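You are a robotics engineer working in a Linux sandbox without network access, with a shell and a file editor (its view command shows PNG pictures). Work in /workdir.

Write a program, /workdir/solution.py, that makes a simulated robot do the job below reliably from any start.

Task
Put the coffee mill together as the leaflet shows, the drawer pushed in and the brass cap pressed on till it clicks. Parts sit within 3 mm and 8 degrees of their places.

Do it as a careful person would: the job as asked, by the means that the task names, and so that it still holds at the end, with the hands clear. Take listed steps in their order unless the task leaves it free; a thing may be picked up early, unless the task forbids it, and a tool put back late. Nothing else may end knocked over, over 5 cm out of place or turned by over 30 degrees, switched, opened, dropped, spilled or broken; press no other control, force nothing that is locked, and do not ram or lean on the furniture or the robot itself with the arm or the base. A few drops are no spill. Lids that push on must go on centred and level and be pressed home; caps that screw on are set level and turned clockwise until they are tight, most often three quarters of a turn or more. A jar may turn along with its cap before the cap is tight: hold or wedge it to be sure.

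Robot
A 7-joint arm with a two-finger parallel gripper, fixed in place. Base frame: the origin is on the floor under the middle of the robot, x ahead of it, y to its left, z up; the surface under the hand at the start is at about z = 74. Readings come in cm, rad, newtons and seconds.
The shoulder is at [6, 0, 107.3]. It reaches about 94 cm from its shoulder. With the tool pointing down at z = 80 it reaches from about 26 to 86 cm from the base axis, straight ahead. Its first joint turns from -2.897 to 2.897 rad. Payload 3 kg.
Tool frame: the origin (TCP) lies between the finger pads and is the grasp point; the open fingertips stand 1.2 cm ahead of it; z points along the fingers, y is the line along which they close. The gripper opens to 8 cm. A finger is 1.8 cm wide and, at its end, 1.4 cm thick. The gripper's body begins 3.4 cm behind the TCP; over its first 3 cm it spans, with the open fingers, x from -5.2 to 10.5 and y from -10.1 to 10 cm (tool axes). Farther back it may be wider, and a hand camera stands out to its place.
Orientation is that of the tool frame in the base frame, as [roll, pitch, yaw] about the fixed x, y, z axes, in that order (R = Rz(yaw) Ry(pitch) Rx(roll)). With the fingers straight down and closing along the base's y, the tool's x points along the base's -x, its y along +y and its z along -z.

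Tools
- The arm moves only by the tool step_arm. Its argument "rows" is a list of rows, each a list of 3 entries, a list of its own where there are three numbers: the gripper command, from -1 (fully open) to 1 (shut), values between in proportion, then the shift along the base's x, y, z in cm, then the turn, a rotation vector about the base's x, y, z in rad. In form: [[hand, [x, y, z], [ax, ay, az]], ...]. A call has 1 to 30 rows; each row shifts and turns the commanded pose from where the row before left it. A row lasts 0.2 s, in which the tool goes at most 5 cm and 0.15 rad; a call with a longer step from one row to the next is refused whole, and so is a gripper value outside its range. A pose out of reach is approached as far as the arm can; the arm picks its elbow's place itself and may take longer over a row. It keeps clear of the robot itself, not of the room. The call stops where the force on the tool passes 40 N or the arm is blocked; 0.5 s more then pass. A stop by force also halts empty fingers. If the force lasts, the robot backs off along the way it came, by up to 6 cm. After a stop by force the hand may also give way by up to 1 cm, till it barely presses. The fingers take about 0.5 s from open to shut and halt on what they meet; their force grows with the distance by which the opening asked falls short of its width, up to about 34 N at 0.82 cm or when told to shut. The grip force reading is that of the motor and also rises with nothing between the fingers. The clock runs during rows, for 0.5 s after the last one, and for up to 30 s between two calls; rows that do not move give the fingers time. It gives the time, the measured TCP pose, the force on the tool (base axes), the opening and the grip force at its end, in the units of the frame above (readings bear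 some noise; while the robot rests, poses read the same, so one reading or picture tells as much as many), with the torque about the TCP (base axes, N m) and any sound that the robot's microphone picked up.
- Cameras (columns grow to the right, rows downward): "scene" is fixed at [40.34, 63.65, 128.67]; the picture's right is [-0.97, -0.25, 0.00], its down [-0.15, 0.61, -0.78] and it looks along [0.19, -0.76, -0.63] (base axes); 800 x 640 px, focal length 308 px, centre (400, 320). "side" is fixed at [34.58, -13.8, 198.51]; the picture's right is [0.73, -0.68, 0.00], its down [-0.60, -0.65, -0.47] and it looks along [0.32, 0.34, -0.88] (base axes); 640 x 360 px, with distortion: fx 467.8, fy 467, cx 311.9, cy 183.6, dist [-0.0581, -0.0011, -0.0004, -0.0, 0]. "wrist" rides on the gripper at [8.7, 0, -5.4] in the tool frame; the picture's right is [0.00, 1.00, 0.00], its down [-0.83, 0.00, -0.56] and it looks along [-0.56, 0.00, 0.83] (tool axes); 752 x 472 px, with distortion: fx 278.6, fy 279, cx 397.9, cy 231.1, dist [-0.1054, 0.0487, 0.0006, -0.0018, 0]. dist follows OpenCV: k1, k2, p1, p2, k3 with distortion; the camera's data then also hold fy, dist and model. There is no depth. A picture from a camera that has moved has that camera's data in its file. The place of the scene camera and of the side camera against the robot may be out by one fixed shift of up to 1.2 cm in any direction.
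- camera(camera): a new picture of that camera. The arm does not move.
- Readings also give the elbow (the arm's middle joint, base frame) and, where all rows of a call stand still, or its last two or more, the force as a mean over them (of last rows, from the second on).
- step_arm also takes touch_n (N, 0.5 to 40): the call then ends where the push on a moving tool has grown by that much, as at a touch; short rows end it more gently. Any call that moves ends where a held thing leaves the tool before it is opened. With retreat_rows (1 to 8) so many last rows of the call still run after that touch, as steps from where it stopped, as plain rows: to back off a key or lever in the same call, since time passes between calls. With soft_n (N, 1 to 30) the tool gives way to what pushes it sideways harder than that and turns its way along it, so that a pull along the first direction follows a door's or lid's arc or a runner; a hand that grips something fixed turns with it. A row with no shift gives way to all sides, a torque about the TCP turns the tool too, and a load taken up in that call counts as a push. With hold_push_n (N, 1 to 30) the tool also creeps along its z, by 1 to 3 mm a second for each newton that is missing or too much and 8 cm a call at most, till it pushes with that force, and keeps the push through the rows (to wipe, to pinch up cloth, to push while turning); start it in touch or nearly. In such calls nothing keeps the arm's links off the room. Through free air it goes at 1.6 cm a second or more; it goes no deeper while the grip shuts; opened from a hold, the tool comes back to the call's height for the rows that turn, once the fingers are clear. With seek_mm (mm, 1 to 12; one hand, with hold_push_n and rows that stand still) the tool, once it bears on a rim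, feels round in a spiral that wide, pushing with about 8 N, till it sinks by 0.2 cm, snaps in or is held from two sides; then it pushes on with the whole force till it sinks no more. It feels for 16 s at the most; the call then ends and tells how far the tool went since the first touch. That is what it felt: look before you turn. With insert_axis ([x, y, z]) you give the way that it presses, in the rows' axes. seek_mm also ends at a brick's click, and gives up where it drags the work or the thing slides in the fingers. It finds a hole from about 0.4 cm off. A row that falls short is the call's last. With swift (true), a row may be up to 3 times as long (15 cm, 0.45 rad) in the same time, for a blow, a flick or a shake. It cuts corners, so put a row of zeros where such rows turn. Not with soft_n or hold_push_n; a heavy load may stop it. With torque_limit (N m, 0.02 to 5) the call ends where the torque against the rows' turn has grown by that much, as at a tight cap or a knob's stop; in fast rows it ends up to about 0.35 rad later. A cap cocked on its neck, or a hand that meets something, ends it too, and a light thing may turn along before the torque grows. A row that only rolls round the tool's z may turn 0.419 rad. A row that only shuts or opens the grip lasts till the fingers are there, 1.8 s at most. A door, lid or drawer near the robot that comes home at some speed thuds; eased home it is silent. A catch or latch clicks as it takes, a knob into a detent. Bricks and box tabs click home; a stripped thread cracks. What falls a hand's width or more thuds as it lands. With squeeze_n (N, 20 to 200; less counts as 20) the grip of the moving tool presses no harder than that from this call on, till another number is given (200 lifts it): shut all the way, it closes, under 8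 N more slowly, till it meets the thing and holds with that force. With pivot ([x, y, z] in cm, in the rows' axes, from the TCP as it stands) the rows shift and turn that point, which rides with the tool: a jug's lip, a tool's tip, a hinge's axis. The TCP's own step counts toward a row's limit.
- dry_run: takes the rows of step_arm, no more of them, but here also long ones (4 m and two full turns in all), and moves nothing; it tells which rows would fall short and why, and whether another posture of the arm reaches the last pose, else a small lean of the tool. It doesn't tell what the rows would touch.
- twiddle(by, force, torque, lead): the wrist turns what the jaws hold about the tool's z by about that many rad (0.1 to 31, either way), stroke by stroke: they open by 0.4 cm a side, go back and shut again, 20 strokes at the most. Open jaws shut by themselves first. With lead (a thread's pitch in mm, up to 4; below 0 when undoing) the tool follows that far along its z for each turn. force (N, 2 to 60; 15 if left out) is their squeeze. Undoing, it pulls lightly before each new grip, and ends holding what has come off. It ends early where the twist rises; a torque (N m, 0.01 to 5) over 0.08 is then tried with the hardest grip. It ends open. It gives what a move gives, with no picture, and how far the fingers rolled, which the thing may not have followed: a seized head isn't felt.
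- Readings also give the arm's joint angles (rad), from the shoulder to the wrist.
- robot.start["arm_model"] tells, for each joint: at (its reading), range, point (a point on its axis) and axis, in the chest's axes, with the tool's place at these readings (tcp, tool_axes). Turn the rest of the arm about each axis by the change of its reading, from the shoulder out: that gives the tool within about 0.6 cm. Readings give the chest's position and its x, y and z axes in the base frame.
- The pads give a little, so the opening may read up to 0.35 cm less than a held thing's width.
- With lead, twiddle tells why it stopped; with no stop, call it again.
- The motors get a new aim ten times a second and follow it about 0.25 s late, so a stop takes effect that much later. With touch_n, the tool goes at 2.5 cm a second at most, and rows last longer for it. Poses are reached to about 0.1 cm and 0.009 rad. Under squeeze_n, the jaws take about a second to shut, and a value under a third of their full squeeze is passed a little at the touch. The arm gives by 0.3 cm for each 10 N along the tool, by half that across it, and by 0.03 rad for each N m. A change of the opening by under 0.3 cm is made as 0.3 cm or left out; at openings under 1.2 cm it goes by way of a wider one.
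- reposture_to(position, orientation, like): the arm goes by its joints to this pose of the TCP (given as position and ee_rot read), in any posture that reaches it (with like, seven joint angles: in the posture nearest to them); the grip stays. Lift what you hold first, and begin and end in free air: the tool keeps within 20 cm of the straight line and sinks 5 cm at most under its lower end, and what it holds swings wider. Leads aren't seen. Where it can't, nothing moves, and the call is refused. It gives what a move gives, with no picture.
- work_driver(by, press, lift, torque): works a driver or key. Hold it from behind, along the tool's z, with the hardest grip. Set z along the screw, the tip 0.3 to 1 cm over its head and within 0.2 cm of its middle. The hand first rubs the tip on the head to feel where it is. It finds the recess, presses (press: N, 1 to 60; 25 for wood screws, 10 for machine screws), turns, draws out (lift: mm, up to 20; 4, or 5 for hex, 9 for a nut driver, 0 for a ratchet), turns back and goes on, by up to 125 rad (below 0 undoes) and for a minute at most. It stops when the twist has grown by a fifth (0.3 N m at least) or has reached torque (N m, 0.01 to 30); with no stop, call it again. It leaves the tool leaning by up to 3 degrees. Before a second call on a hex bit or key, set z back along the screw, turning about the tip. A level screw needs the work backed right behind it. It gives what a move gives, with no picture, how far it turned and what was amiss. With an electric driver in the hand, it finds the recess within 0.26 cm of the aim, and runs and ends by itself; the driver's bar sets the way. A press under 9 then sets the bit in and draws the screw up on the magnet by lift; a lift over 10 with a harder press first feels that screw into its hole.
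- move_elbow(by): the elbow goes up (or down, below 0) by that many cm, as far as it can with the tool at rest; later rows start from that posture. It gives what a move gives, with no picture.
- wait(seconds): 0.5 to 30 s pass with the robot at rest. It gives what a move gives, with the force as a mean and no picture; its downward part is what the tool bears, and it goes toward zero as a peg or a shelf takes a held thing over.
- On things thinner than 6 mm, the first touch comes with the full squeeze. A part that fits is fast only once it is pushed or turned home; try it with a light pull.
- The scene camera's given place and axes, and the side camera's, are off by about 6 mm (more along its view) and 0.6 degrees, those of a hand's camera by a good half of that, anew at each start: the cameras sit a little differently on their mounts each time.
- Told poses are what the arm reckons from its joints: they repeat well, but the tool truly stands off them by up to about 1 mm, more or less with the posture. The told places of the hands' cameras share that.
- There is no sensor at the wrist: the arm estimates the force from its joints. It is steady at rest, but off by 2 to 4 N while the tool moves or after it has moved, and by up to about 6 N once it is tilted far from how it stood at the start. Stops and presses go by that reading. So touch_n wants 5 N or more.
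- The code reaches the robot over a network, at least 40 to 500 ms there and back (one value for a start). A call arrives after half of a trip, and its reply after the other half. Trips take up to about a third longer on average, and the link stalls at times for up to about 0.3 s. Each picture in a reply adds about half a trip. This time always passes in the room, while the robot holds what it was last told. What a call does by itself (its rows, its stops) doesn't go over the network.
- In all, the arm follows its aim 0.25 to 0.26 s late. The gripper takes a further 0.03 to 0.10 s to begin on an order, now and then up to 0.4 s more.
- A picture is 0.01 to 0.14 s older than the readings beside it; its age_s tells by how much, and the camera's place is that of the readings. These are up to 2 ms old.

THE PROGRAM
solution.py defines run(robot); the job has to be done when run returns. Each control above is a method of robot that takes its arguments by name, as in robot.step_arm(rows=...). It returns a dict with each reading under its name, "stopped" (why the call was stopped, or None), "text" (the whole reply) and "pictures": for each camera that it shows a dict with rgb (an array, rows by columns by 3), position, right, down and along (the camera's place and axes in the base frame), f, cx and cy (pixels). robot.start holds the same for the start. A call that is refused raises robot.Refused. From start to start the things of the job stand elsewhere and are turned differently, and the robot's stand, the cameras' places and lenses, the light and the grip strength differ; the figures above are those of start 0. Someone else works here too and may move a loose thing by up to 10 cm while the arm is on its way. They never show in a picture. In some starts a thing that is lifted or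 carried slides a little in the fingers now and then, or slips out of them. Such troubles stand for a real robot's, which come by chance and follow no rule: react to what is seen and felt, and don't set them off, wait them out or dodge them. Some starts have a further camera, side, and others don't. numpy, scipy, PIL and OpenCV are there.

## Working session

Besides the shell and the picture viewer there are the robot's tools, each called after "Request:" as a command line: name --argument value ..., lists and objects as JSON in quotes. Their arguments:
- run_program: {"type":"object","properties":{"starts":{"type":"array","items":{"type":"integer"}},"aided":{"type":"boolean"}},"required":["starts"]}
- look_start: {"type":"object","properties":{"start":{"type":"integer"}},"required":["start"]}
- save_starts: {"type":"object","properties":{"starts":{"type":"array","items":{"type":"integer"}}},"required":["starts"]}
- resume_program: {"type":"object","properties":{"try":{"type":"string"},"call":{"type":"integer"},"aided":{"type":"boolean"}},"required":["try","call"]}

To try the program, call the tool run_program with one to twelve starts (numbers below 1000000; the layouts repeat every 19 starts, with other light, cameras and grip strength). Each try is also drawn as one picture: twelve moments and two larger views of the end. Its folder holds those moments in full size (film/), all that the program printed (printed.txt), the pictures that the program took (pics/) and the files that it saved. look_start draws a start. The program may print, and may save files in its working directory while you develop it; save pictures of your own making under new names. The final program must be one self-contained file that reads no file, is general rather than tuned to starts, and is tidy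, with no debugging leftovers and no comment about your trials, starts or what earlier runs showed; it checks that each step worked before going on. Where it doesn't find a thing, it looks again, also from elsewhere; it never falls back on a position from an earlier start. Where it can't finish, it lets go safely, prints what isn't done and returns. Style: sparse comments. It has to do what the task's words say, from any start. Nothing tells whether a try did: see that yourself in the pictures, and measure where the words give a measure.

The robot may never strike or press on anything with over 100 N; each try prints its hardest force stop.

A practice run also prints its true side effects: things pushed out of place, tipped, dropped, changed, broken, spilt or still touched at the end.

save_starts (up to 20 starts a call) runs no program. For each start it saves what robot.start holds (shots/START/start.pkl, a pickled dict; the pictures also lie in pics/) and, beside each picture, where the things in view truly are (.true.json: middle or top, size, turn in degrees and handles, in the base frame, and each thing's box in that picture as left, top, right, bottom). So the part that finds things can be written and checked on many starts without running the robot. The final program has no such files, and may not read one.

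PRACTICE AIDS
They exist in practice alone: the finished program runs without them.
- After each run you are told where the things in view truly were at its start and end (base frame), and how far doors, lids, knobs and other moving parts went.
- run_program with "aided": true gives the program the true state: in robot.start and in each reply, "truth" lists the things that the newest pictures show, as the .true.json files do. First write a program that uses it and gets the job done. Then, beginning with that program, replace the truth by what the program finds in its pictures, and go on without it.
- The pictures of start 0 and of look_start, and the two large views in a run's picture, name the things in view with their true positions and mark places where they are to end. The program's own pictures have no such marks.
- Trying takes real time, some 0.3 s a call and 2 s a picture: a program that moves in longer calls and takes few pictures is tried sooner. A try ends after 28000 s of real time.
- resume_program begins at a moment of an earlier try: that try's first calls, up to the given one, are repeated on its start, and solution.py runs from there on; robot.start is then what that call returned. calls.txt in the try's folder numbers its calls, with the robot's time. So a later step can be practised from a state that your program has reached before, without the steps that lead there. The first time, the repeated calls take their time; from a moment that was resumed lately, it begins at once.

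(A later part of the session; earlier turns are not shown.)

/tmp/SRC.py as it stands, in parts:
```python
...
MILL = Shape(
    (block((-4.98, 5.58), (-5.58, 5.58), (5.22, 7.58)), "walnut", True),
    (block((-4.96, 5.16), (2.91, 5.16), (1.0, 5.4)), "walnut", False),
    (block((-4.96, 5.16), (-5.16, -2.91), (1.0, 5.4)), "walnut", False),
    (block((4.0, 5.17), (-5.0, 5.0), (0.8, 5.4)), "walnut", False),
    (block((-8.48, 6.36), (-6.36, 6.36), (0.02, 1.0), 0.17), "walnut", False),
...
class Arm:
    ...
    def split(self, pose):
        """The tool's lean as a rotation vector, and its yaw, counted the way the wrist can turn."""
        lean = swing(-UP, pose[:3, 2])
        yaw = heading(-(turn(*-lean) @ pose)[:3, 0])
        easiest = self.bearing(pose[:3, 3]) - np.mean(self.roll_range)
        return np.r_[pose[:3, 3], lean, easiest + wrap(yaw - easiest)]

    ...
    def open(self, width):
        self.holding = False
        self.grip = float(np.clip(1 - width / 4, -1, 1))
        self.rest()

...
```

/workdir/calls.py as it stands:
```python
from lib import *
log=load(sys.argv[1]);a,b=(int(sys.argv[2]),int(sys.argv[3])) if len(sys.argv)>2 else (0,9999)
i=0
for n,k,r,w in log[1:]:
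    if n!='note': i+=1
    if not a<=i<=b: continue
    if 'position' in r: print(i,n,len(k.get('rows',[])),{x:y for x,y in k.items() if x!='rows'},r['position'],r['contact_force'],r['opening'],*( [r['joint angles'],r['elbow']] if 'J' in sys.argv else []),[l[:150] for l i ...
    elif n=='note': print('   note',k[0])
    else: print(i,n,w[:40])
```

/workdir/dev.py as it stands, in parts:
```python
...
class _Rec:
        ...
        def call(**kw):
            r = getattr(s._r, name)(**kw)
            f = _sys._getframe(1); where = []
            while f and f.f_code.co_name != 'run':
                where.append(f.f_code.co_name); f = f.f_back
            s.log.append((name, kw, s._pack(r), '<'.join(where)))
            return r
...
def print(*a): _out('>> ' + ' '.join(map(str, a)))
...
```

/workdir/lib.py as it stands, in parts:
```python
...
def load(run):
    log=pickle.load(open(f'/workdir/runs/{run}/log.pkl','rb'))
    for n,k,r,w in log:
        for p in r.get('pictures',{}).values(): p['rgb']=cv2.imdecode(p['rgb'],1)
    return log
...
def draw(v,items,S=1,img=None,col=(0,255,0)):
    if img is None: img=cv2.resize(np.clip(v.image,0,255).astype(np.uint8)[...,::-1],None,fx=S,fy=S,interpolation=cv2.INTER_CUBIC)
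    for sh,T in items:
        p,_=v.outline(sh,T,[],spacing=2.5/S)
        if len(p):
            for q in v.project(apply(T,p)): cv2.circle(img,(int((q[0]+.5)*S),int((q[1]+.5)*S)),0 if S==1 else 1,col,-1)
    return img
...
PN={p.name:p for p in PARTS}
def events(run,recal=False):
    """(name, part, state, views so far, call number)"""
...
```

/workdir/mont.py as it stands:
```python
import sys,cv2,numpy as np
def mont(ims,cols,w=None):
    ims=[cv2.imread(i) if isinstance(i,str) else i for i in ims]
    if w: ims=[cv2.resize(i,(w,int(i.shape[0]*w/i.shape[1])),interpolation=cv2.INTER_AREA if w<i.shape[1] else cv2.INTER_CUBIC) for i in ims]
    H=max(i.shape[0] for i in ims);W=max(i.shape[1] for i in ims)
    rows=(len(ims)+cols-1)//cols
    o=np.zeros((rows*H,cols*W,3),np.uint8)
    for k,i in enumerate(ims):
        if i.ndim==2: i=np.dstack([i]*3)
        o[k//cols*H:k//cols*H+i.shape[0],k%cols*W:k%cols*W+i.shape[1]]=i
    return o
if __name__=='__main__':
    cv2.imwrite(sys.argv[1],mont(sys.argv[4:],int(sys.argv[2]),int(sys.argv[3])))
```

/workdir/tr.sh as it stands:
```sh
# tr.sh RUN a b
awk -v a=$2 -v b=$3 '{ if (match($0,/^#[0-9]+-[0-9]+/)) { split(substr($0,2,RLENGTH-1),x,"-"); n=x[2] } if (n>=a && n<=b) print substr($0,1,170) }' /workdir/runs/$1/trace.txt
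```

```bash
cd /workdir && cat > stops.py <<'E'
import pickle,sys,glob
for pat in sys.argv[1:]:
  for d in sorted(glob.glob(f'/workdir/runs/{pat}*'),key=lambda d:int(d.split('start')[-1])):
    log=[e for e in pickle.load(open(d+'/log.pkl','rb')) if e[0]!='note']
    for i,(n,k,r,w) in enumerate(log):
        t=r.get('text','');st=r.get('stopped')
        odd=[l[:110] for l in t.split('\n') if 'out of reach' in l or l.startswith('heard') and 'snap' not in l]
        if st and 'as much as was asked' not in st or odd:
            print(d.split('/')[-1],i,r['position'],r['opening'],(st or '')[:130],odd,w.replace('_rows<','').replace('<g<','<')[:42])
E
python stops.py 020
```

```text
020_start1 33 [34.45, 32.74, 78.03] 5.88 stopped in row 1: the force on the tool passed its limit at 40 N (the readings are from after the stop); the commanded pose is now [] shut<pick<handle<assemble
020_start1 197 [53.88, 49.71, 90.47] 2.92  ['out of reach, approached as far as the arm can: row 1'] raise_elbow<travel<go<carry<stack<handle<a
020_start2 52 [48.15, -8.95, 79.81] 5.52  ['out of reach, approached as far as the arm can: row 1'] raise_elbow<travel<go<carry<fit_drawer<han
020_start2 237 [47.71, -2.09, 79.08] 0.0 stopped in row 4: the held thing left the tool; the commanded pose is now the measured one [] move<travel<go<carry<stack<handle<assemble
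020_start2 280 [62.72, -9.15, 91.23] 3.02  ['heard: thud'] rest<open<release<stack<handle<assemble
020_start2 320 [62.15, -9.11, 91.47] 3.0  ['heard: thud'] rest<open<release<stack<handle<assemble
020_start2 329 [61.8, -9.17, 92.41] 0.03 stopped in row 11: the force on the tool passed its limit at 40 N (the readings are from after the stop); the commanded pose is no [] move<press_cap<stack<handle<assemble
020_start2 350 [68.19, -9.99, 91.79] 0.0 stopped in row 8: the held thing left the tool; the commanded pose is now the measured one ['heard: thud'] move<travel<go<carry<stack<handle<assemble
020_start3 131 [55.99, -31.24, 94.0] 2.0  ['heard: thud, thud'] move<travel<go<look_round<find<check_seat<
020_start4 189 [68.66, -6.98, 85.07] 5.62  ['out of reach, approached as far as the arm can: row 1'] raise_elbow<travel<go<pick<handle<assemble
020_start7 42 [74.62, 6.95, 85.68] 3.55  ['out of reach, approached as far as the arm can: row 1'] raise_elbow<travel<go<pick<handle<assemble
020_start7 120 [55.76, -37.46, 86.28] 2.01  ['out of reach, approached as far as the arm can: row 1'] raise_elbow<travel<go<pick<handle<assemble
020_start7 248 [55.02, -25.15, 94.02] 3.64  ['out of reach, approached as far as the arm can: row 1'] raise_elbow<travel<go<look_round<find<pick
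020_start7 339 [54.97, -25.21, 94.08] 3.64  ['out of reach, approached as far as the arm can: row 1'] raise_elbow<travel<go<look_round<find<pick
020_start8 53 [36.93, 38.22, 79.86] 5.53  ['out of reach, approached as far as the arm can: row 1'] raise_elbow<travel<go<carry<fit_drawer<han
020_start10 563 [52.4, -23.95, 75.44] 1.66 stopped in row 8: the force on the tool passed its limit at 40 N (the readings are from after the stop); the commanded pose is now [] move<put_down<put_back<stack<handle<assemb
020_start10 936 [61.5, -8.49, 91.62] 2.96  ['heard: thud'] rest<open<release<stack<handle<assemble
020_start14 57 [69.66, 14.67, 84.86] 7.09  ['out of reach, approached as far as the arm can: row 1'] raise_elbow<travel<go<pick<handle<assemble
020_start14 352 [40.27, -0.57, 93.98] 3.55  ['out of reach, approached as far as the arm can: row 1'] raise_elbow<travel<go<look_round<find<pick
020_start14 375 [38.52, -0.66, 75.94] 3.55 stopped in row 8: the force on the tool passed its limit at 40 N (the readings are from after the stop); the commanded pose is now [] move<pick<handle<assemble
020_start14 383 [40.37, -0.67, 94.04] 3.55  ['out of reach, approached as far as the arm can: row 1'] raise_elbow<travel<go<look_round<find<pick
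020_start14 421 [38.69, -0.63, 75.93] 3.55 stopped in row 8: the force on the tool passed its limit at 40 N (the readings are from after the stop); the commanded pose is now [] move<pick<handle<assemble
020_start14 429 [40.43, -0.66, 93.96] 3.55  ['out of reach, approached as far as the arm can: row 1'] raise_elbow<travel<go<look_round<find<pick
020_start14 452 [38.61, -0.75, 76.0] 3.55 stopped in row 8: the force on the tool passed its limit at 40 N (the readings are from after the stop); the commanded pose is now [] move<pick<handle<assemble
020_start15 25 [49.25, 52.61, 85.81] 8.0  ['out of reach, approached as far as the arm can: row 1'] raise_elbow<travel<go<pick<handle<assemble
020_start15 128 [69.49, 23.68, 93.18] 5.92  ['out of reach, approached as far as the arm can: row 1'] raise_elbow<travel<go<carry<stack<handle<a
020_start17 202 [60.6, -23.91, 82.14] 0.0 stopped in row 4: the held thing left the tool; the commanded pose is now the measured one [] move<travel<go<carry<stack<handle<assemble
```

```bash
cd /workdir && sh tr.sh 020_start1 22 40 | grep -v "search"; python calls.py 020_start1 27 35 | cut -c1-200; echo S3; sh tr.sh 020_start3 98 138|grep -v "locate("; cat > pv.py <<'E'
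"""pv.py RUN call... : pictures at those calls with the map drawn"""
from lib import *
run=sys.argv[1];ev=events(run);V=ev[-1][3];ims=[]
for c in map(int,sys.argv[2:]):
    v=min(V,key=lambda v:abs(v.n-c));n,p,st,_,i=next((e for e in ev if e[4]>=v.n),ev[-1])
    items=[(MILL,st['mill'])]+[(PN[k].shape,T) for k,T in st['poses'].items()]
    im=draw(v,items)
    if n=='follow': im=draw(v,[(PN[p].shape,v.tool@st['held'])],img=im,col=(0,0,255))
    cv2.putText(im,str(v.n),(5,25),0,.8,(255,0,0),2);ims.append(im)
if len(ims)%2: ims.append(ims[0]*0)
cv2.imwrite('v/a.png',np.vstack([np.hstack(ims[i:i+2]) for i in range(0,len(ims),2)]))
E
python pv.py 020_start3 108 110 112 116
```

```text
#22-22 next_move(drawer) -> (hopper [34.53 32.85 78.02|-180.0 0.0 -135.0] [37.86 26.41 73.99|0.0 0.0 -15.1] False)
#26-26 locate(cover (V)) -> (0.47 [51.70 24.53 73.99|0.0 0.0 -2.4])
#26-26 locate(hopper (V)) -> (0.55 [34.51 32.81 73.99|0.0 0.0 -2.1])
#26-26 locate(ring burr (V)) -> (0.60 [30.63 60.12 73.99|0.0 0.0 5.7])
#26-26 locate(hopper (V)) -> (0.55 [34.51 32.81 73.99|0.0 0.0 -2.1])
#29-29 locate(hopper (V V) 0.10) -> (0.58 [34.51 32.82 74.00|0.0 0.0 -2.1])
#22-33 pick(hopper [34.53 32.85 78.02|-180.0 0.0 -135.0]) -> True held [-0.10 0.01 4.03|-179.9 -0.1 -133.0]
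   ~slide hopper 0.74 0.73 [-0.04 -0.01 0.01|0.0 0.2 0.0]
#35-35 follow(hopper V) -> False held [-0.10 0.01 4.03|-179.9 -0.1 -133.0]
#33-38 put_down(hopper [37.86 26.41 73.99|0.0 0.0 -15.1]) -> None
#38-38 next_move(drawer) -> (drawer [39.04 64.20 77.96|180.0 -42.0 -34.9] [18.80 66.71 73.99|0.0 0.0 44.9] False)
27 step_arm 4 {} [34.51, 32.8, 80.96] [-1.9, 1.3, 0.1] 7.5 [] move<pick<g<handle<assemble
28 step_arm 8 {'touch_n': 8} [34.46, 32.81, 78.01] [-0.8, 0.3, 1.8] 7.5 [] move<pick<g<handle<assemble
29 camera picture<look<pick<g<handle<assemble
   note locate
30 step_arm 1 {} [34.54, 32.79, 78.02] [-1.8, -0.1, 1.7] 7.5 [] move<settle<pick<g<handle<assemble
31 step_arm 1 {} [34.59, 32.85, 78.03] [-2.3, -0.5, 1.3] 7.5 [] move<settle<pick<g<handle<assemble
32 step_arm 1 {} [34.48, 32.85, 78.04] [-0.7, -0.1, 0.4] 7.5 [] move<settle<pick<g<handle<assemble
33 step_arm 3 {} [34.45, 32.74, 78.03] [-0.6, 0.3, -2.1] 5.88 ['mean force: [-1.32, -0.74, 3.49]', 'stopped in row 1: the force on the tool passed its limit at 40 N (the readings are from after the st
   note pick
34 step_arm 5 {} [37.79, 26.32, 79.56] [-0.1, 0.3, -1.9] 5.88 [] move<travel<go<carry<put_down<g<handle<a
35 camera picture<put_down<g<handle<assemble
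   note follow
S3
#90-100 pick(burr shaft [57.52 -10.89 82.23|180.0 0.0 165.0]) -> True held [0.00 -0.00 8.27|180.0 -0.1 -176.5]
   ~slide burr shaft 0.78 0.85 [-0.44 0.01 0.18|-0.2 -3.2 0.0]
#103-103 follow(burr shaft V) -> False held [0.00 -0.00 8.27|180.0 -0.1 -176.5]
#103-103 locate_mill((V) ((S [61.51 -24.01 83.87|-0.4 -0.0 -15.5]))) -> None mill [61.58 -23.92 74.01|0.0 0.0 -0.0]
   ~slide burr shaft 0.73 0.71 [-0.67 -0.00 0.06|-0.2 -5.4 0.0]
#108-108 follow(burr shaft V [61.58 -23.92 80.11|0.0 0.0 -15.0] [61.58 -23.92 82.71|0.0 0.0 -15.0]) -> False held [0.00 -0.00 8.27|180.0 -0.1 -176.5]
#103-108 insert(burr shaft [61.58 -23.92 80.11|0.0 0.0 -15.0] (-0.00 -0.00 -1.00) 2.90 0.35) -> True left 0.06
#113-113 locate_mill((V V)) -> None mill [61.60 -23.89 74.00|0.0 0.0 0.0]
   ~seated burr shaft (0.06 -0.09 0.01) (0.20 0.10 -0.00) 0.20 0.00
#119-119 search(burr shaft (V V V)) -> (80.18 22.97 74.00)
#130-130 search(burr shaft (V V V V V)) -> (82.59 -0.20 74.00)
#138-138 search(burr shaft (V V V)) -> (61.60 -23.89 74.00)
#113-138 find(burr shaft (61.60 -23.89 74.00)) RAISED Failed('the burr shaft was not found')
#109-138 check_seat(burr shaft) RAISED Failed('the burr shaft was not found')
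>> Traceback (most recent call last):
  File "solution.py", line 1345, in run
    _run(_rec)
    ~~~~^^^^^^
  File "solution.py", line 1282, in run
    Job(arm).assemble()
    ~~~~~~~~~~~~~~~~~^^
  File "solution.py", line 1089, in assemble
    self.handle(*self.bench.next_move(part))
    ~~~~~~~~~~~^^^^^^^^^^^^^^^^^^^^^^^^^^^^^
  File "solution.py", line 1105, in handle
    self.stack(part, inv(self.bench.mill) @ target)
    ~~~~~~~~~~^^^^^^^^^^^^^^^^^^^^^^^^^^^^^^^^^^^^^
  File "solution.py", line 1235, in stack
    self.check_seat(part)
    ~~~~~~~~~~~~~~~^^^^^^
  File "solution.py", line 1327, in g
    r = f(self, *a, **k)
  File "solution.py", line 1276, in check_seat
    scout.find(part, bench.mill[:3, 3])
    ~~~~~~~~~~^^^^^^^^^^^^^^^^^^^^^^^^^
  File "solution.py", line 1327, in g
    r = f(self, *a, **k)
  File "solution.py", line 1028, in find
    raise Failed(f"the {part} was not found")
<run_path>.Failed: the burr shaft was not found

>> cpu 74
```

View /workdir/v/a.png

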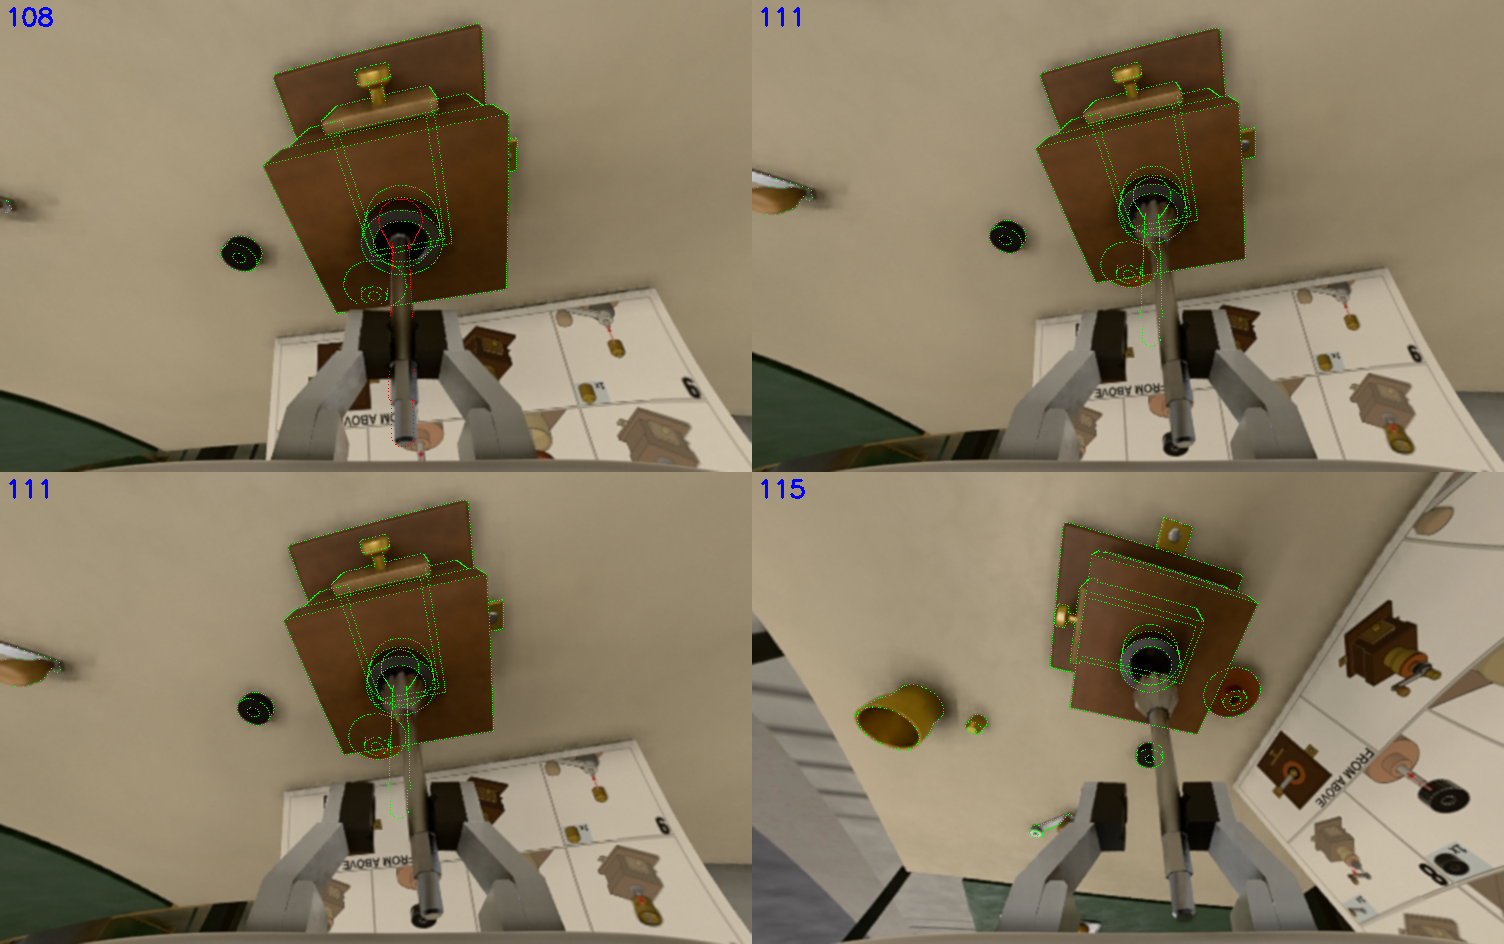

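```bash
cd /workdir && python calls.py 020_start3 94 113 | cut -c1-150; cat > t8.py <<'E'
from lib import *
ev=events('020_start3');V=ev[-1][3];ims=[]
for c in (96,103,108,111):
    v=min(V,key=lambda v:abs(v.n-c));ims.append(cv2.resize((255*(v.image[280:472,340:470,::-1]/255)**.5).astype(np.uint8),None,fx=3,fy=3,interpolation=cv2.INTER_CUBIC))
cv2.imwrite('v/a.png',np.hstack(ims))
for d in sorted(glob.glob('runs/0[12][890]_*')):
    log=pickle.load(open(d+'/log.pkl','rb'));last=None
    for n,k,r,w in log:
        if 'opening' in r: last=r
        if n=='note' and k[0] in('pick','insert') and k[1]=='burr shaft': print(d[5:],k[0],last['opening'],last['grasp_force'],end=' | ')
    print()
E
python t8.py
```

```text
94 step_arm 4 {} [57.56, -10.84, 85.32] [1.0, 0.4, 1.4] 2.44 [] move<pick<g<handle<assemble
95 step_arm 8 {'touch_n': 8} [57.6, -10.77, 82.17] [0.7, -1.1, 1.8] 2.44 [] move<pick<g<handle<assemble
96 camera picture<look<pick<g<handle<assemble
   note locate
97 step_arm 1 {} [57.48, -10.82, 82.3] [0.8, -1.7, 1.3] 2.44 [] move<settle<pick<g<handle<assemble
98 step_arm 1 {} [57.53, -10.91, 82.31] [1.0, -1.7, 1.7] 2.44 [] move<settle<pick<g<handle<assemble
99 step_arm 1 {} [57.49, -10.82, 82.31] [1.6, -1.8, 1.3] 2.44 [] move<settle<pick<g<handle<assemble
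100 step_arm 3 {} [57.5, -10.82, 82.34] [1.5, -1.2, 1.6] 0.78 ['mean force: [1.43, -1.46, 1.7]'] shut<pick<g<handle<assemble
   note pick
101 step_arm 11 {} [61.56, -23.99, 92.18] [0.6, -0.8, -1.0] 0.78 [] move<travel<go<carry<stack<handle<assemb
102 step_arm 2 {} [61.54, -23.94, 92.16] [0.5, -0.9, -1.0] 0.78 ['mean force: [0.54, -0.91, -1.08]'] rest<aim<stack<handle<assemble
103 camera picture<aim<stack<handle<assemble
   note follow
   note locate_mill
104 step_arm 1 {} [61.54, -23.94, 91.24] [1.0, -1.0, -0.7] 0.78 [] move<settle<insert<g<stack<handle<assemb
105 step_arm 1 {} [61.63, -23.88, 91.24] [0.8, -0.6, -0.6] 0.78 [] move<settle<insert<g<stack<handle<assemb
106 step_arm 1 {} [61.52, -23.96, 91.33] [1.4, -0.4, -1.2] 0.78 [] move<settle<insert<g<stack<handle<assemb
107 step_arm 27 {'touch_n': 6.0} [61.61, -23.93, 88.44] [2.4, -0.3, 0.9] 0.78 ["stopped in row 27: the force on the tool changed by as much as was ask
108 camera picture<insert<g<stack<handle<assemble
   note follow
   note insert
109 step_arm 2 {} [61.61, -23.94, 88.46] [2.2, -0.6, 0.7] 2.0 ['mean force: [2.18, -0.54, 0.67]'] rest<open<release<stack<handle<assemble
110 step_arm 5 {} [61.53, -23.85, 91.39] [0.1, -0.6, -1.5] 2.0 ['mean force: [0.1, -0.46, -1.39]'] move<check_seat<g<stack<handle<assemble
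111 camera picture<look<check_seat<g<stack<handle<a
112 step_arm 7 {} [61.52, -23.89, 97.42] [-0.4, 1.0, -0.5] 2.0 ['mean force: [-0.51, 1.08, -0.45]'] move<check_seat<g<stack<handle<assemble
113 camera picture<look<check_seat<g<stack<handle<a
   note locate_mill
018_start12 pick 0.82 24.1 | 018_start12 pick 2.42 0.1 | 018_start12 pick 0.78 23.9 | 
018_start13 pick 0.84 43.0 | 
018_start16 pick 0.84 42.9 | 
018_start5 pick 0.8 24.9 | 
018_start6 pick 0.78 29.5 | 
018_start9 pick 0.82 43.5 | 

019_start9 pick 0.82 42.9 | 019_start9 insert 0.82 43.2 | 
020_start0 pick 0.78 34.6 | 
020_start1 pick 0.84 26.3 | 020_start1 insert 0.84 26.1 | 
020_start10 pick 0.83 42.8 | 020_start10 insert 0.83 43.0 | 
020_start11 pick 0.84 30.0 | 020_start11 insert 0.84 30.0 | 
020_start14 pick 0.78 28.0 | 020_start14 insert 0.78 27.8 | 
020_start15 pick 0.81 20.9 | 020_start15 insert 0.81 21.1 | 
020_start17 pick 0.82 36.3 | 020_start17 insert 0.82 36.0 | 
020_start2 pick 0.81 30.5 | 020_start2 insert 0.81 30.9 | 
020_start3 pick 0.78 28.8 | 020_start3 insert 0.78 29.1 | 

020_start7 pick 0.82 25.7 | 020_start7 insert 0.82 26.3 | 
020_start8 pick 0.83 33.6 | 020_start8 insert 0.82 34.1 | 
```

View /workdir/v/a.png

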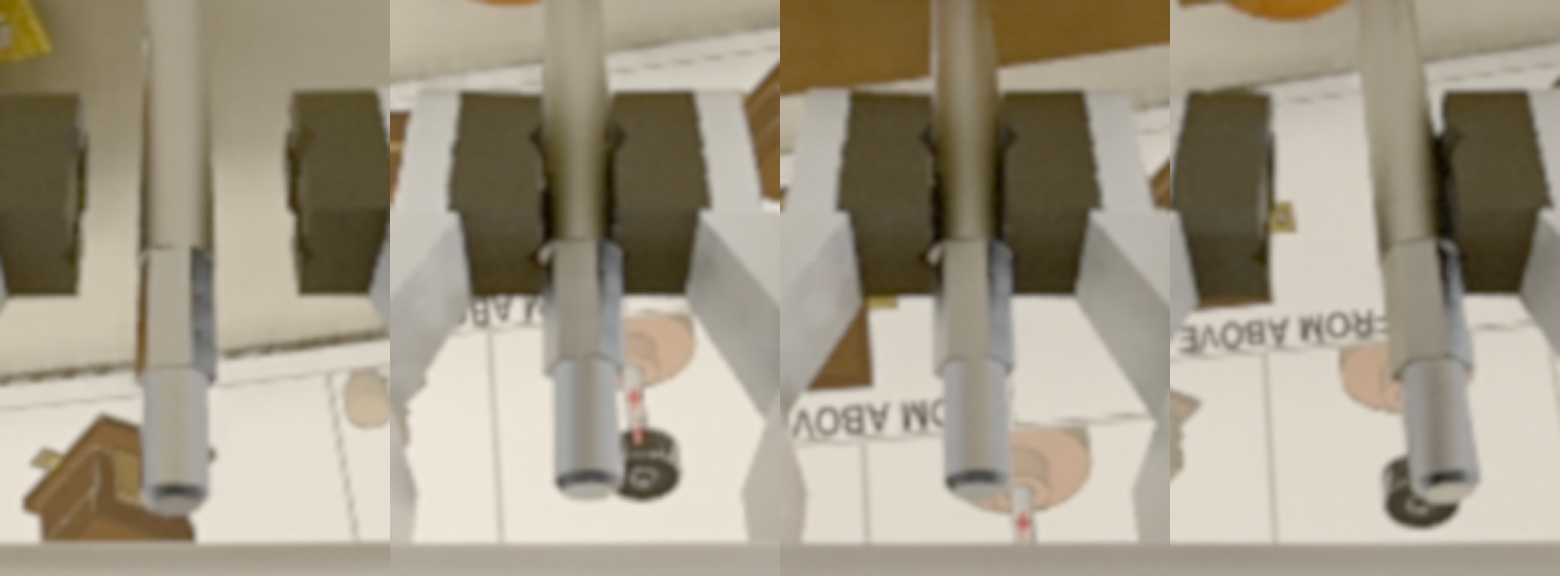

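```bash
cd /workdir && sh tr.sh 020_start10 200 262 | grep -v "locate(\|~slide" | cut -c1-150; python calls.py 020_start10 208 217 | cut -c1-130;  python calls.py 020_start10 238 262 | grep -v "note\|camera"| cut -c1-100; python pv.py 020_start10 218 220 238 243
```

```text
#191-203 pick(crank [46.44 -20.57 75.35|180.0 0.0 89.9]) -> True held [0.08 0.00 1.28|-179.8 0.0 179.8]
#206-206 follow(crank V) -> True held [0.01 -0.00 1.37|-179.8 -2.2 -179.4]
#206-206 locate_mill((V) ((S [61.54 -9.12 92.32|0.1 2.0 -90.8]))) -> None mill [61.47 -9.05 74.00|0.0 0.0 -0.1]
#211-211 follow(crank V [61.40 -8.77 88.90|0.0 0.0 -90.1] [61.40 -8.77 91.10|0.0 0.0 -90.1]) -> False held [0.01 -0.00 1.37|-179.8 -2.2 -179.4]
#206-211 insert(crank [61.40 -8.77 88.90|0.0 0.0 -90.1] (-0.00 -0.00 -1.00) 2.50 1.60) -> True left 1.01
#211-215 engage_crank([61.40 -8.77 88.90|0.0 0.0 -90.1]) -> None left -0.05
#220-220 locate_mill((V V)) -> None mill [61.48 -9.06 73.99|0.0 0.0 -0.1]
   ~seated crank (0.09 0.00 -0.14) (-0.60 4.30 0.30) 0.82 0.47
#216-220 check_seat(crank) -> True
>> The crank is in place.
#220-220 next_move(cap) -> (cap [72.01 -15.96 75.67|-180.0 16.0 -75.0] [61.48 -9.06 90.14|0.0 0.0 -0.1] True)
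#220-232 pick(cap [72.01 -15.96 75.67|-180.0 16.0 -75.0]) -> True held [0.51 -0.01 1.58|164.6 4.1 -76.4]
#236-236 follow(cap V) -> False held [0.51 -0.01 1.58|164.6 4.1 -76.4]
#236-236 locate_mill((V) ((S [61.45 -9.04 92.30|0.3 0.0 -0.3]))) -> None mill [61.47 -9.05 73.98|0.0 0.0 -0.1]
#241-241 follow(cap V [61.37 -8.76 90.13|0.0 0.0 -0.1] [61.37 -8.76 91.08|0.0 0.0 -0.1]) -> False held [0.51 -0.01 1.58|164.6 4.1 -76.4]
#246-246 follow(cap V [61.37 -8.76 90.13|0.0 0.0 -0.1] [61.37 -8.76 91.08|0.0 0.0 -0.1]) -> False held [0.51 -0.01 1.58|164.6 4.1 -76.4]
#251-251 follow(cap V [61.37 -8.76 90.13|0.0 0.0 -0.1] [61.37 -8.76 91.08|0.0 0.0 -0.1]) -> False held [0.51 -0.01 1.58|164.6 4.1 -76.4]
#256-256 follow(cap V [61.37 -8.76 90.13|0.0 0.0 -0.1] [61.37 -8.76 91.08|0.0 0.0 -0.1]) -> False held [0.51 -0.01 1.58|164.6 4.1 -76.4]
#261-261 follow(cap V [61.37 -8.76 90.13|0.0 0.0 -0.1] [61.37 -8.76 91.08|0.0 0.0 -0.1]) -> False held [0.51 -0.01 1.58|164.6 4.1 -76.4]
208 step_arm 1 {} [61.42, -8.73, 92.79] [-0.7, 0.7, 0.4] 1.92 [] move<settle<insert<g<stack<handle<assemb
209 step_arm 1 {} [61.43, -8.7, 92.79] [0.1, -0.4, 0.6] 1.92 [] move<settle<insert<g<stack<handle<assemb
210 step_arm 24 {'touch_n': 6.0} [61.44, -8.75, 91.29] [0.6, 0.0, 0.3] 1.92 ["stopped in row 17: the force on the tool changed by 
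211 camera picture<insert<g<stack<handle<assemble
   note follow
   note insert
212 step_arm 15 {'hold_push_n': 5, 'insert_axis': [0, 0, -1]} [61.47, -8.72, 90.27] [0.8, -1.9, 4.5] 1.92 [] move<turn_crank<engag
213 step_arm 25 {'hold_push_n': 5, 'insert_axis': [0, 0, -1]} [61.42, -8.95, 90.23] [-0.5, 0.6, 5.0] 1.92 [] move<turn_crank<engag
214 step_arm 15 {'hold_push_n': 5, 'insert_axis': [0, 0, -1]} [61.51, -9.01, 90.23] [-2.1, 0.0, 7.7] 1.92 [] move<turn_crank<engag
215 step_arm 5 {'hold_push_n': 5, 'insert_axis': [0, 0, -1]} [61.48, -9.04, 90.23] [-1.9, 0.3, 5.7] 1.92 [] move<turn_crank<engage
   note engage_crank
216 step_arm 2 {} [61.48, -9.05, 90.23] [-1.2, -0.7, -0.8] 3.22 ['mean force: [-1.23, -0.68, -0.72]'] rest<open<release<stack<hand
217 step_arm 5 {} [61.4, -9.03, 92.99] [0.2, 0.7, -1.0] 3.22 ['mean force: [-0.15, 0.53, -1.14]'] move<check_seat<g<stack<handle<a
238 step_arm 1 {} [61.39, -8.74, 93.0] [0.6, 1.4, 0.9] 1.66 [] move<settle<insert<g<stack<handle<ass
239 step_arm 1 {} [61.28, -8.74, 93.05] [1.0, 0.5, -0.7] 1.66 [] move<settle<insert<g<stack<handle<a
240 step_arm 13 {'touch_n': 6.0} [61.34, -8.72, 92.75] [0.0, -2.2, 0.6] 1.66 ["stopped in row 6: the
242 step_arm 1 {} [61.36, -8.81, 92.97] [-0.3, -0.3, -1.9] 1.66 [] move<settle<insert<g<stack<handle
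243 step_arm 1 {} [61.34, -8.8, 93.04] [-0.7, -1.5, -2.0] 1.66 [] move<settle<insert<g<stack<handle<
244 step_arm 1 {} [61.47, -8.74, 92.93] [0.7, -1.2, -0.9] 1.66 [] move<settle<insert<g<stack<handle<
245 step_arm 12 {'touch_n': 6.0} [61.45, -8.77, 92.73] [0.3, 0.0, -1.1] 1.66 ["stopped in row 6: the
247 step_arm 1 {} [61.29, -8.76, 92.89] [1.2, -1.8, -2.7] 1.66 [] move<settle<insert<g<stack<handle<
248 step_arm 1 {} [61.23, -8.67, 93.09] [-1.2, -1.6, -2.6] 1.66 [] move<settle<insert<g<stack<handle
249 step_arm 1 {} [61.26, -8.76, 92.95] [0.8, -1.2, 0.1] 1.66 [] move<settle<insert<g<stack<handle<a
250 step_arm 12 {'touch_n': 6.0} [61.34, -8.77, 92.74] [3.0, 0.5, -0.1] 1.66 ["stopped in row 6: the
252 step_arm 1 {} [61.28, -8.62, 92.94] [-1.0, -0.3, 1.4] 1.66 [] move<settle<insert<g<stack<handle<
253 step_arm 1 {} [61.36, -8.59, 93.04] [-0.3, -0.2, 0.8] 1.66 [] move<settle<insert<g<stack<handle<
254 step_arm 1 {} [61.34, -8.61, 92.99] [0.1, -1.9, -0.6] 1.66 [] move<settle<insert<g<stack<handle<
255 step_arm 13 {'touch_n': 6.0} [61.33, -8.61, 92.75] [1.0, 0.0, 0.0] 1.66 ["stopped in row 5: the 
257 step_arm 1 {} [61.45, -8.66, 92.93] [0.8, -3.2, -2.8] 1.66 [] move<settle<insert<g<stack<handle<
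258 step_arm 1 {} [61.43, -8.69, 93.04] [-2.1, 0.9, -1.9] 1.66 [] move<settle<insert<g<stack<handle<
259 step_arm 1 {} [61.44, -8.71, 93.04] [-0.7, -1.7, 0.0] 1.66 [] move<settle<insert<g<stack<handle<
260 step_arm 13 {'touch_n': 6.0} [61.46, -8.73, 92.72] [-1.6, -1.1, 0.1] 1.66 ["stopped in row 6: th
262 step_arm 1 {} [61.37, -8.89, 93.02] [0.7, -0.2, -0.2] 1.66 [] move<settle<insert<g<stack<handle<
```

View /workdir/v/a.png

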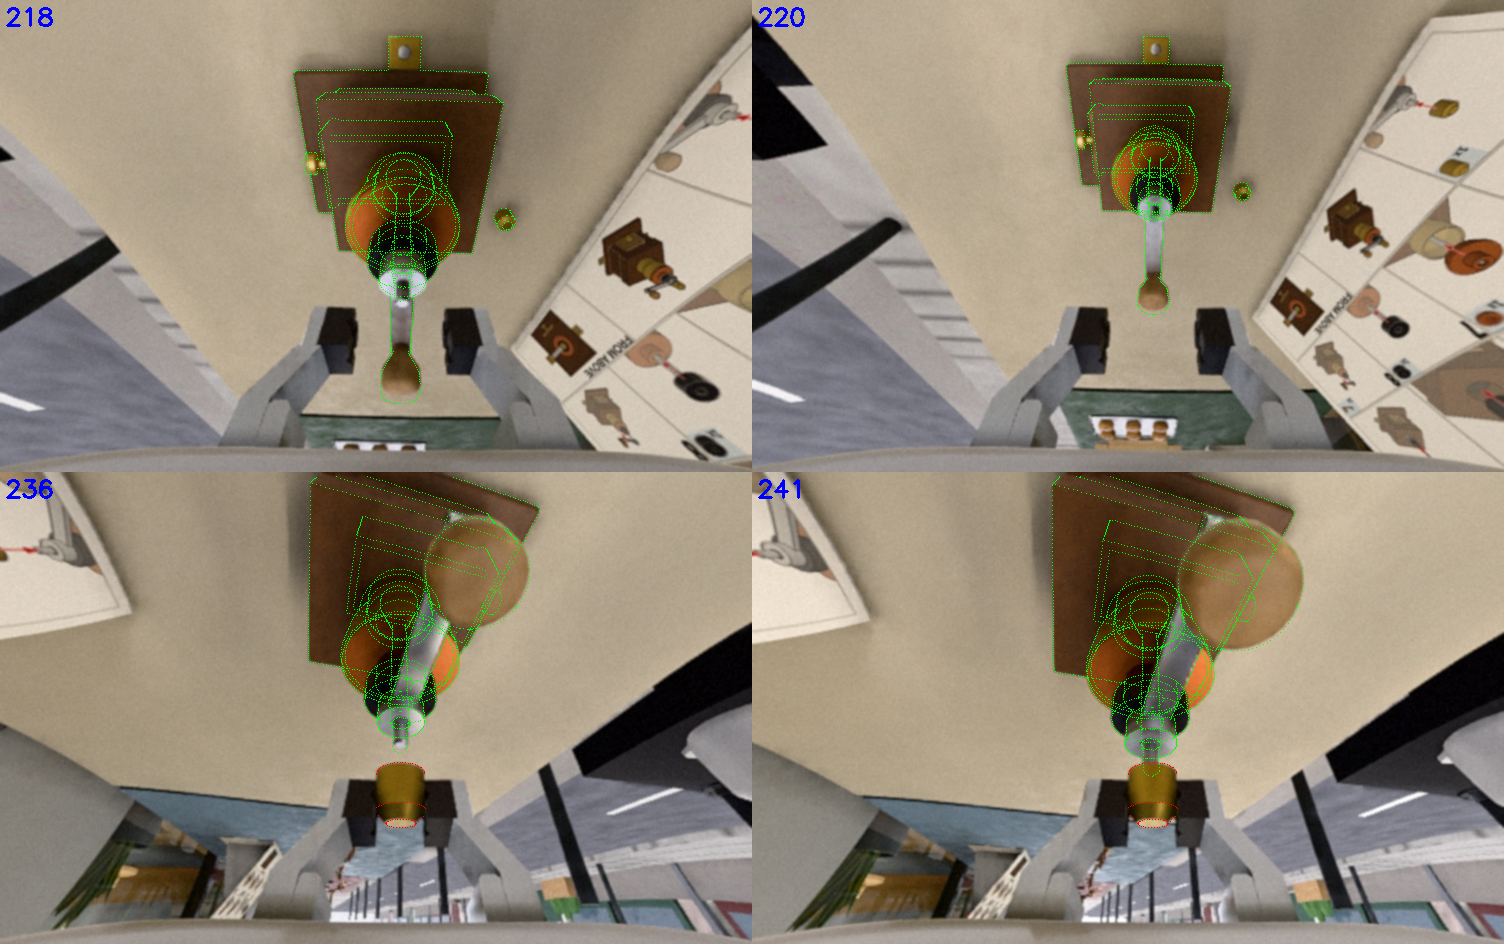

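```bash
cd /workdir && grep "~seated cap" runs/020_start10/trace.txt; sh tr.sh 020_start2 222 358 | grep -v "locate(\|search(\|locate_mill" | sed 's/ V \[.*\])/)/' | cut -c1-150; python pv.py 020_start2 259 264 274 279 314 319
```

```text
   ~seated cap (0.05 0.31 0.02) (-0.50 -0.50 -0.00) 0.61 0.00
   ~seated crank (0.17 -0.02 -0.15) (-0.90 4.40 -0.20) 0.83 0.00
#221-225 check_seat(crank) -> True
>> The crank is in place.
#225-225 next_move(cap) -> (cap [43.48 -0.00 75.48|180.0 0.0 180.0] [61.45 -9.03 90.15|0.0 0.0 0.1] True)
#225-236 pick(cap [43.48 -0.00 75.48|180.0 0.0 180.0]) -> True held [-0.04 -0.01 1.48|179.8 0.2 -179.9]
>> The cap slipped out of the fingers.
#238-244 find(cap (47.73 -2.09 79.09)) -> None
#244-244 next_move(cap) -> (cap [45.00 1.74 75.48|180.0 0.0 180.0] [61.45 -9.03 90.15|0.0 0.0 0.1] True)
#244-255 pick(cap [45.00 1.74 75.48|180.0 0.0 180.0]) -> True held [0.05 -0.00 1.50|180.0 -0.1 175.6]
   ~slide cap 0.38 0.56 [-1.12 0.00 0.63|0.0 -0.6 0.0]
#259-259 follow(cap V) -> True held [1.16 0.00 0.87|179.9 0.5 175.6]
   ~slide cap 0.58 0.64 [-0.30 -0.01 0.42|-0.0 -11.1 0.0]
#264-264 follow(cap) -> False held [1.16 0.00 0.87|179.9 0.5 175.6]
   ~slide cap 0.58 0.62 [-0.40 -0.01 0.39|-0.0 -10.7 0.0]
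#269-269 follow(cap) -> False held [1.16 0.00 0.87|179.9 0.5 175.6]
   ~slide cap 0.58 0.58 [-0.40 -0.05 0.51|-0.0 -14.0 -0.1]
#274-274 follow(cap) -> False held [1.16 0.00 0.87|179.9 0.5 175.6]
   ~slide cap 0.58 0.57 [-0.31 -0.03 0.34|0.3 -11.7 0.1]
#279-279 follow(cap) -> False held [1.16 0.00 0.87|179.9 0.5 175.6]
#259-279 insert(cap [61.49 -9.08 90.14|0.0 0.0 0.1] (-0.00 -0.00 -1.00) 1.25 0.35) -> True left 0.25
#280-289 press_cap() -> None
   ~seated cap (0.00 0.27 0.01) (-0.10 -0.20 -0.00) 0.30 0.00
#293-299 find(cap (61.48 -8.99 73.99)) -> None
#289-299 check_seat(cap) -> False
#299-299 next_move(cap) -> (cap [81.30 -11.72 75.59|180.0 8.0 180.0] [61.48 -8.99 90.14|0.0 0.0 0.1] True)
#299-310 pick(cap [81.30 -11.72 75.59|180.0 8.0 180.0]) -> True held [0.28 -0.00 1.51|180.0 -7.9 179.5]
   ~slide cap 0.32 0.56 [-0.55 -0.00 0.38|0.0 0.7 0.0]
#314-314 follow(cap V) -> True held [0.79 -0.00 1.05|180.0 -8.6 179.5]
   ~slide cap 0.58 0.58 [-0.01 -0.00 0.02|0.0 -0.8 -0.0]
#319-319 follow(cap) -> False held [0.79 -0.00 1.05|180.0 -8.6 179.5]
#314-319 insert(cap [61.50 -9.15 90.14|0.0 0.0 0.1] (-0.00 -0.00 -1.00) 1.25 0.35) -> True left 0.17
#320-329 press_cap() -> None
   ~seated cap (0.08 0.16 0.02) (0.60 -0.10 -0.00) 0.27 0.00
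#333-339 find(cap (61.48 -9.00 73.98)) -> None
#329-339 check_seat(cap) -> False
#339-339 next_move(cap) -> (cap [75.11 -11.10 75.73|-180.0 -23.0 -150.0] [61.48 -9.00 90.13|0.0 0.0 0.1] True)
#339-349 pick(cap [75.11 -11.10 75.73|-180.0 -23.0 -150.0]) -> True held [-0.73 0.01 1.70|-168.3 20.0 -149.3]
>> The cap slipped out of the fingers.
#351-358 find(cap (68.18 -10.00 91.80)) -> None
#358-358 next_move(cap) RAISED Failed('the hand cannot get at the cap')
>> Traceback (most recent call last):
  File "solution.py", line 1345, in run
    _run(_rec)
    ~~~~^^^^^^
  File "solution.py", line 1282, in run
    Job(arm).assemble()
    ~~~~~~~~~~~~~~~~~^^
  File "solution.py", line 1089, in assemble
    self.handle(*self.bench.next_move(part))
                 ~~~~~~~~~~~~~~~~~~~~^^^^^^
  File "solution.py", line 1327, in g
    r = f(self, *a, **k)
  File "solution.py", line 901, in next_move
    raise Failed(f"the hand cannot get at the {part}")
<run_path>.Failed: the hand cannot get at the cap

>> cpu 79
```

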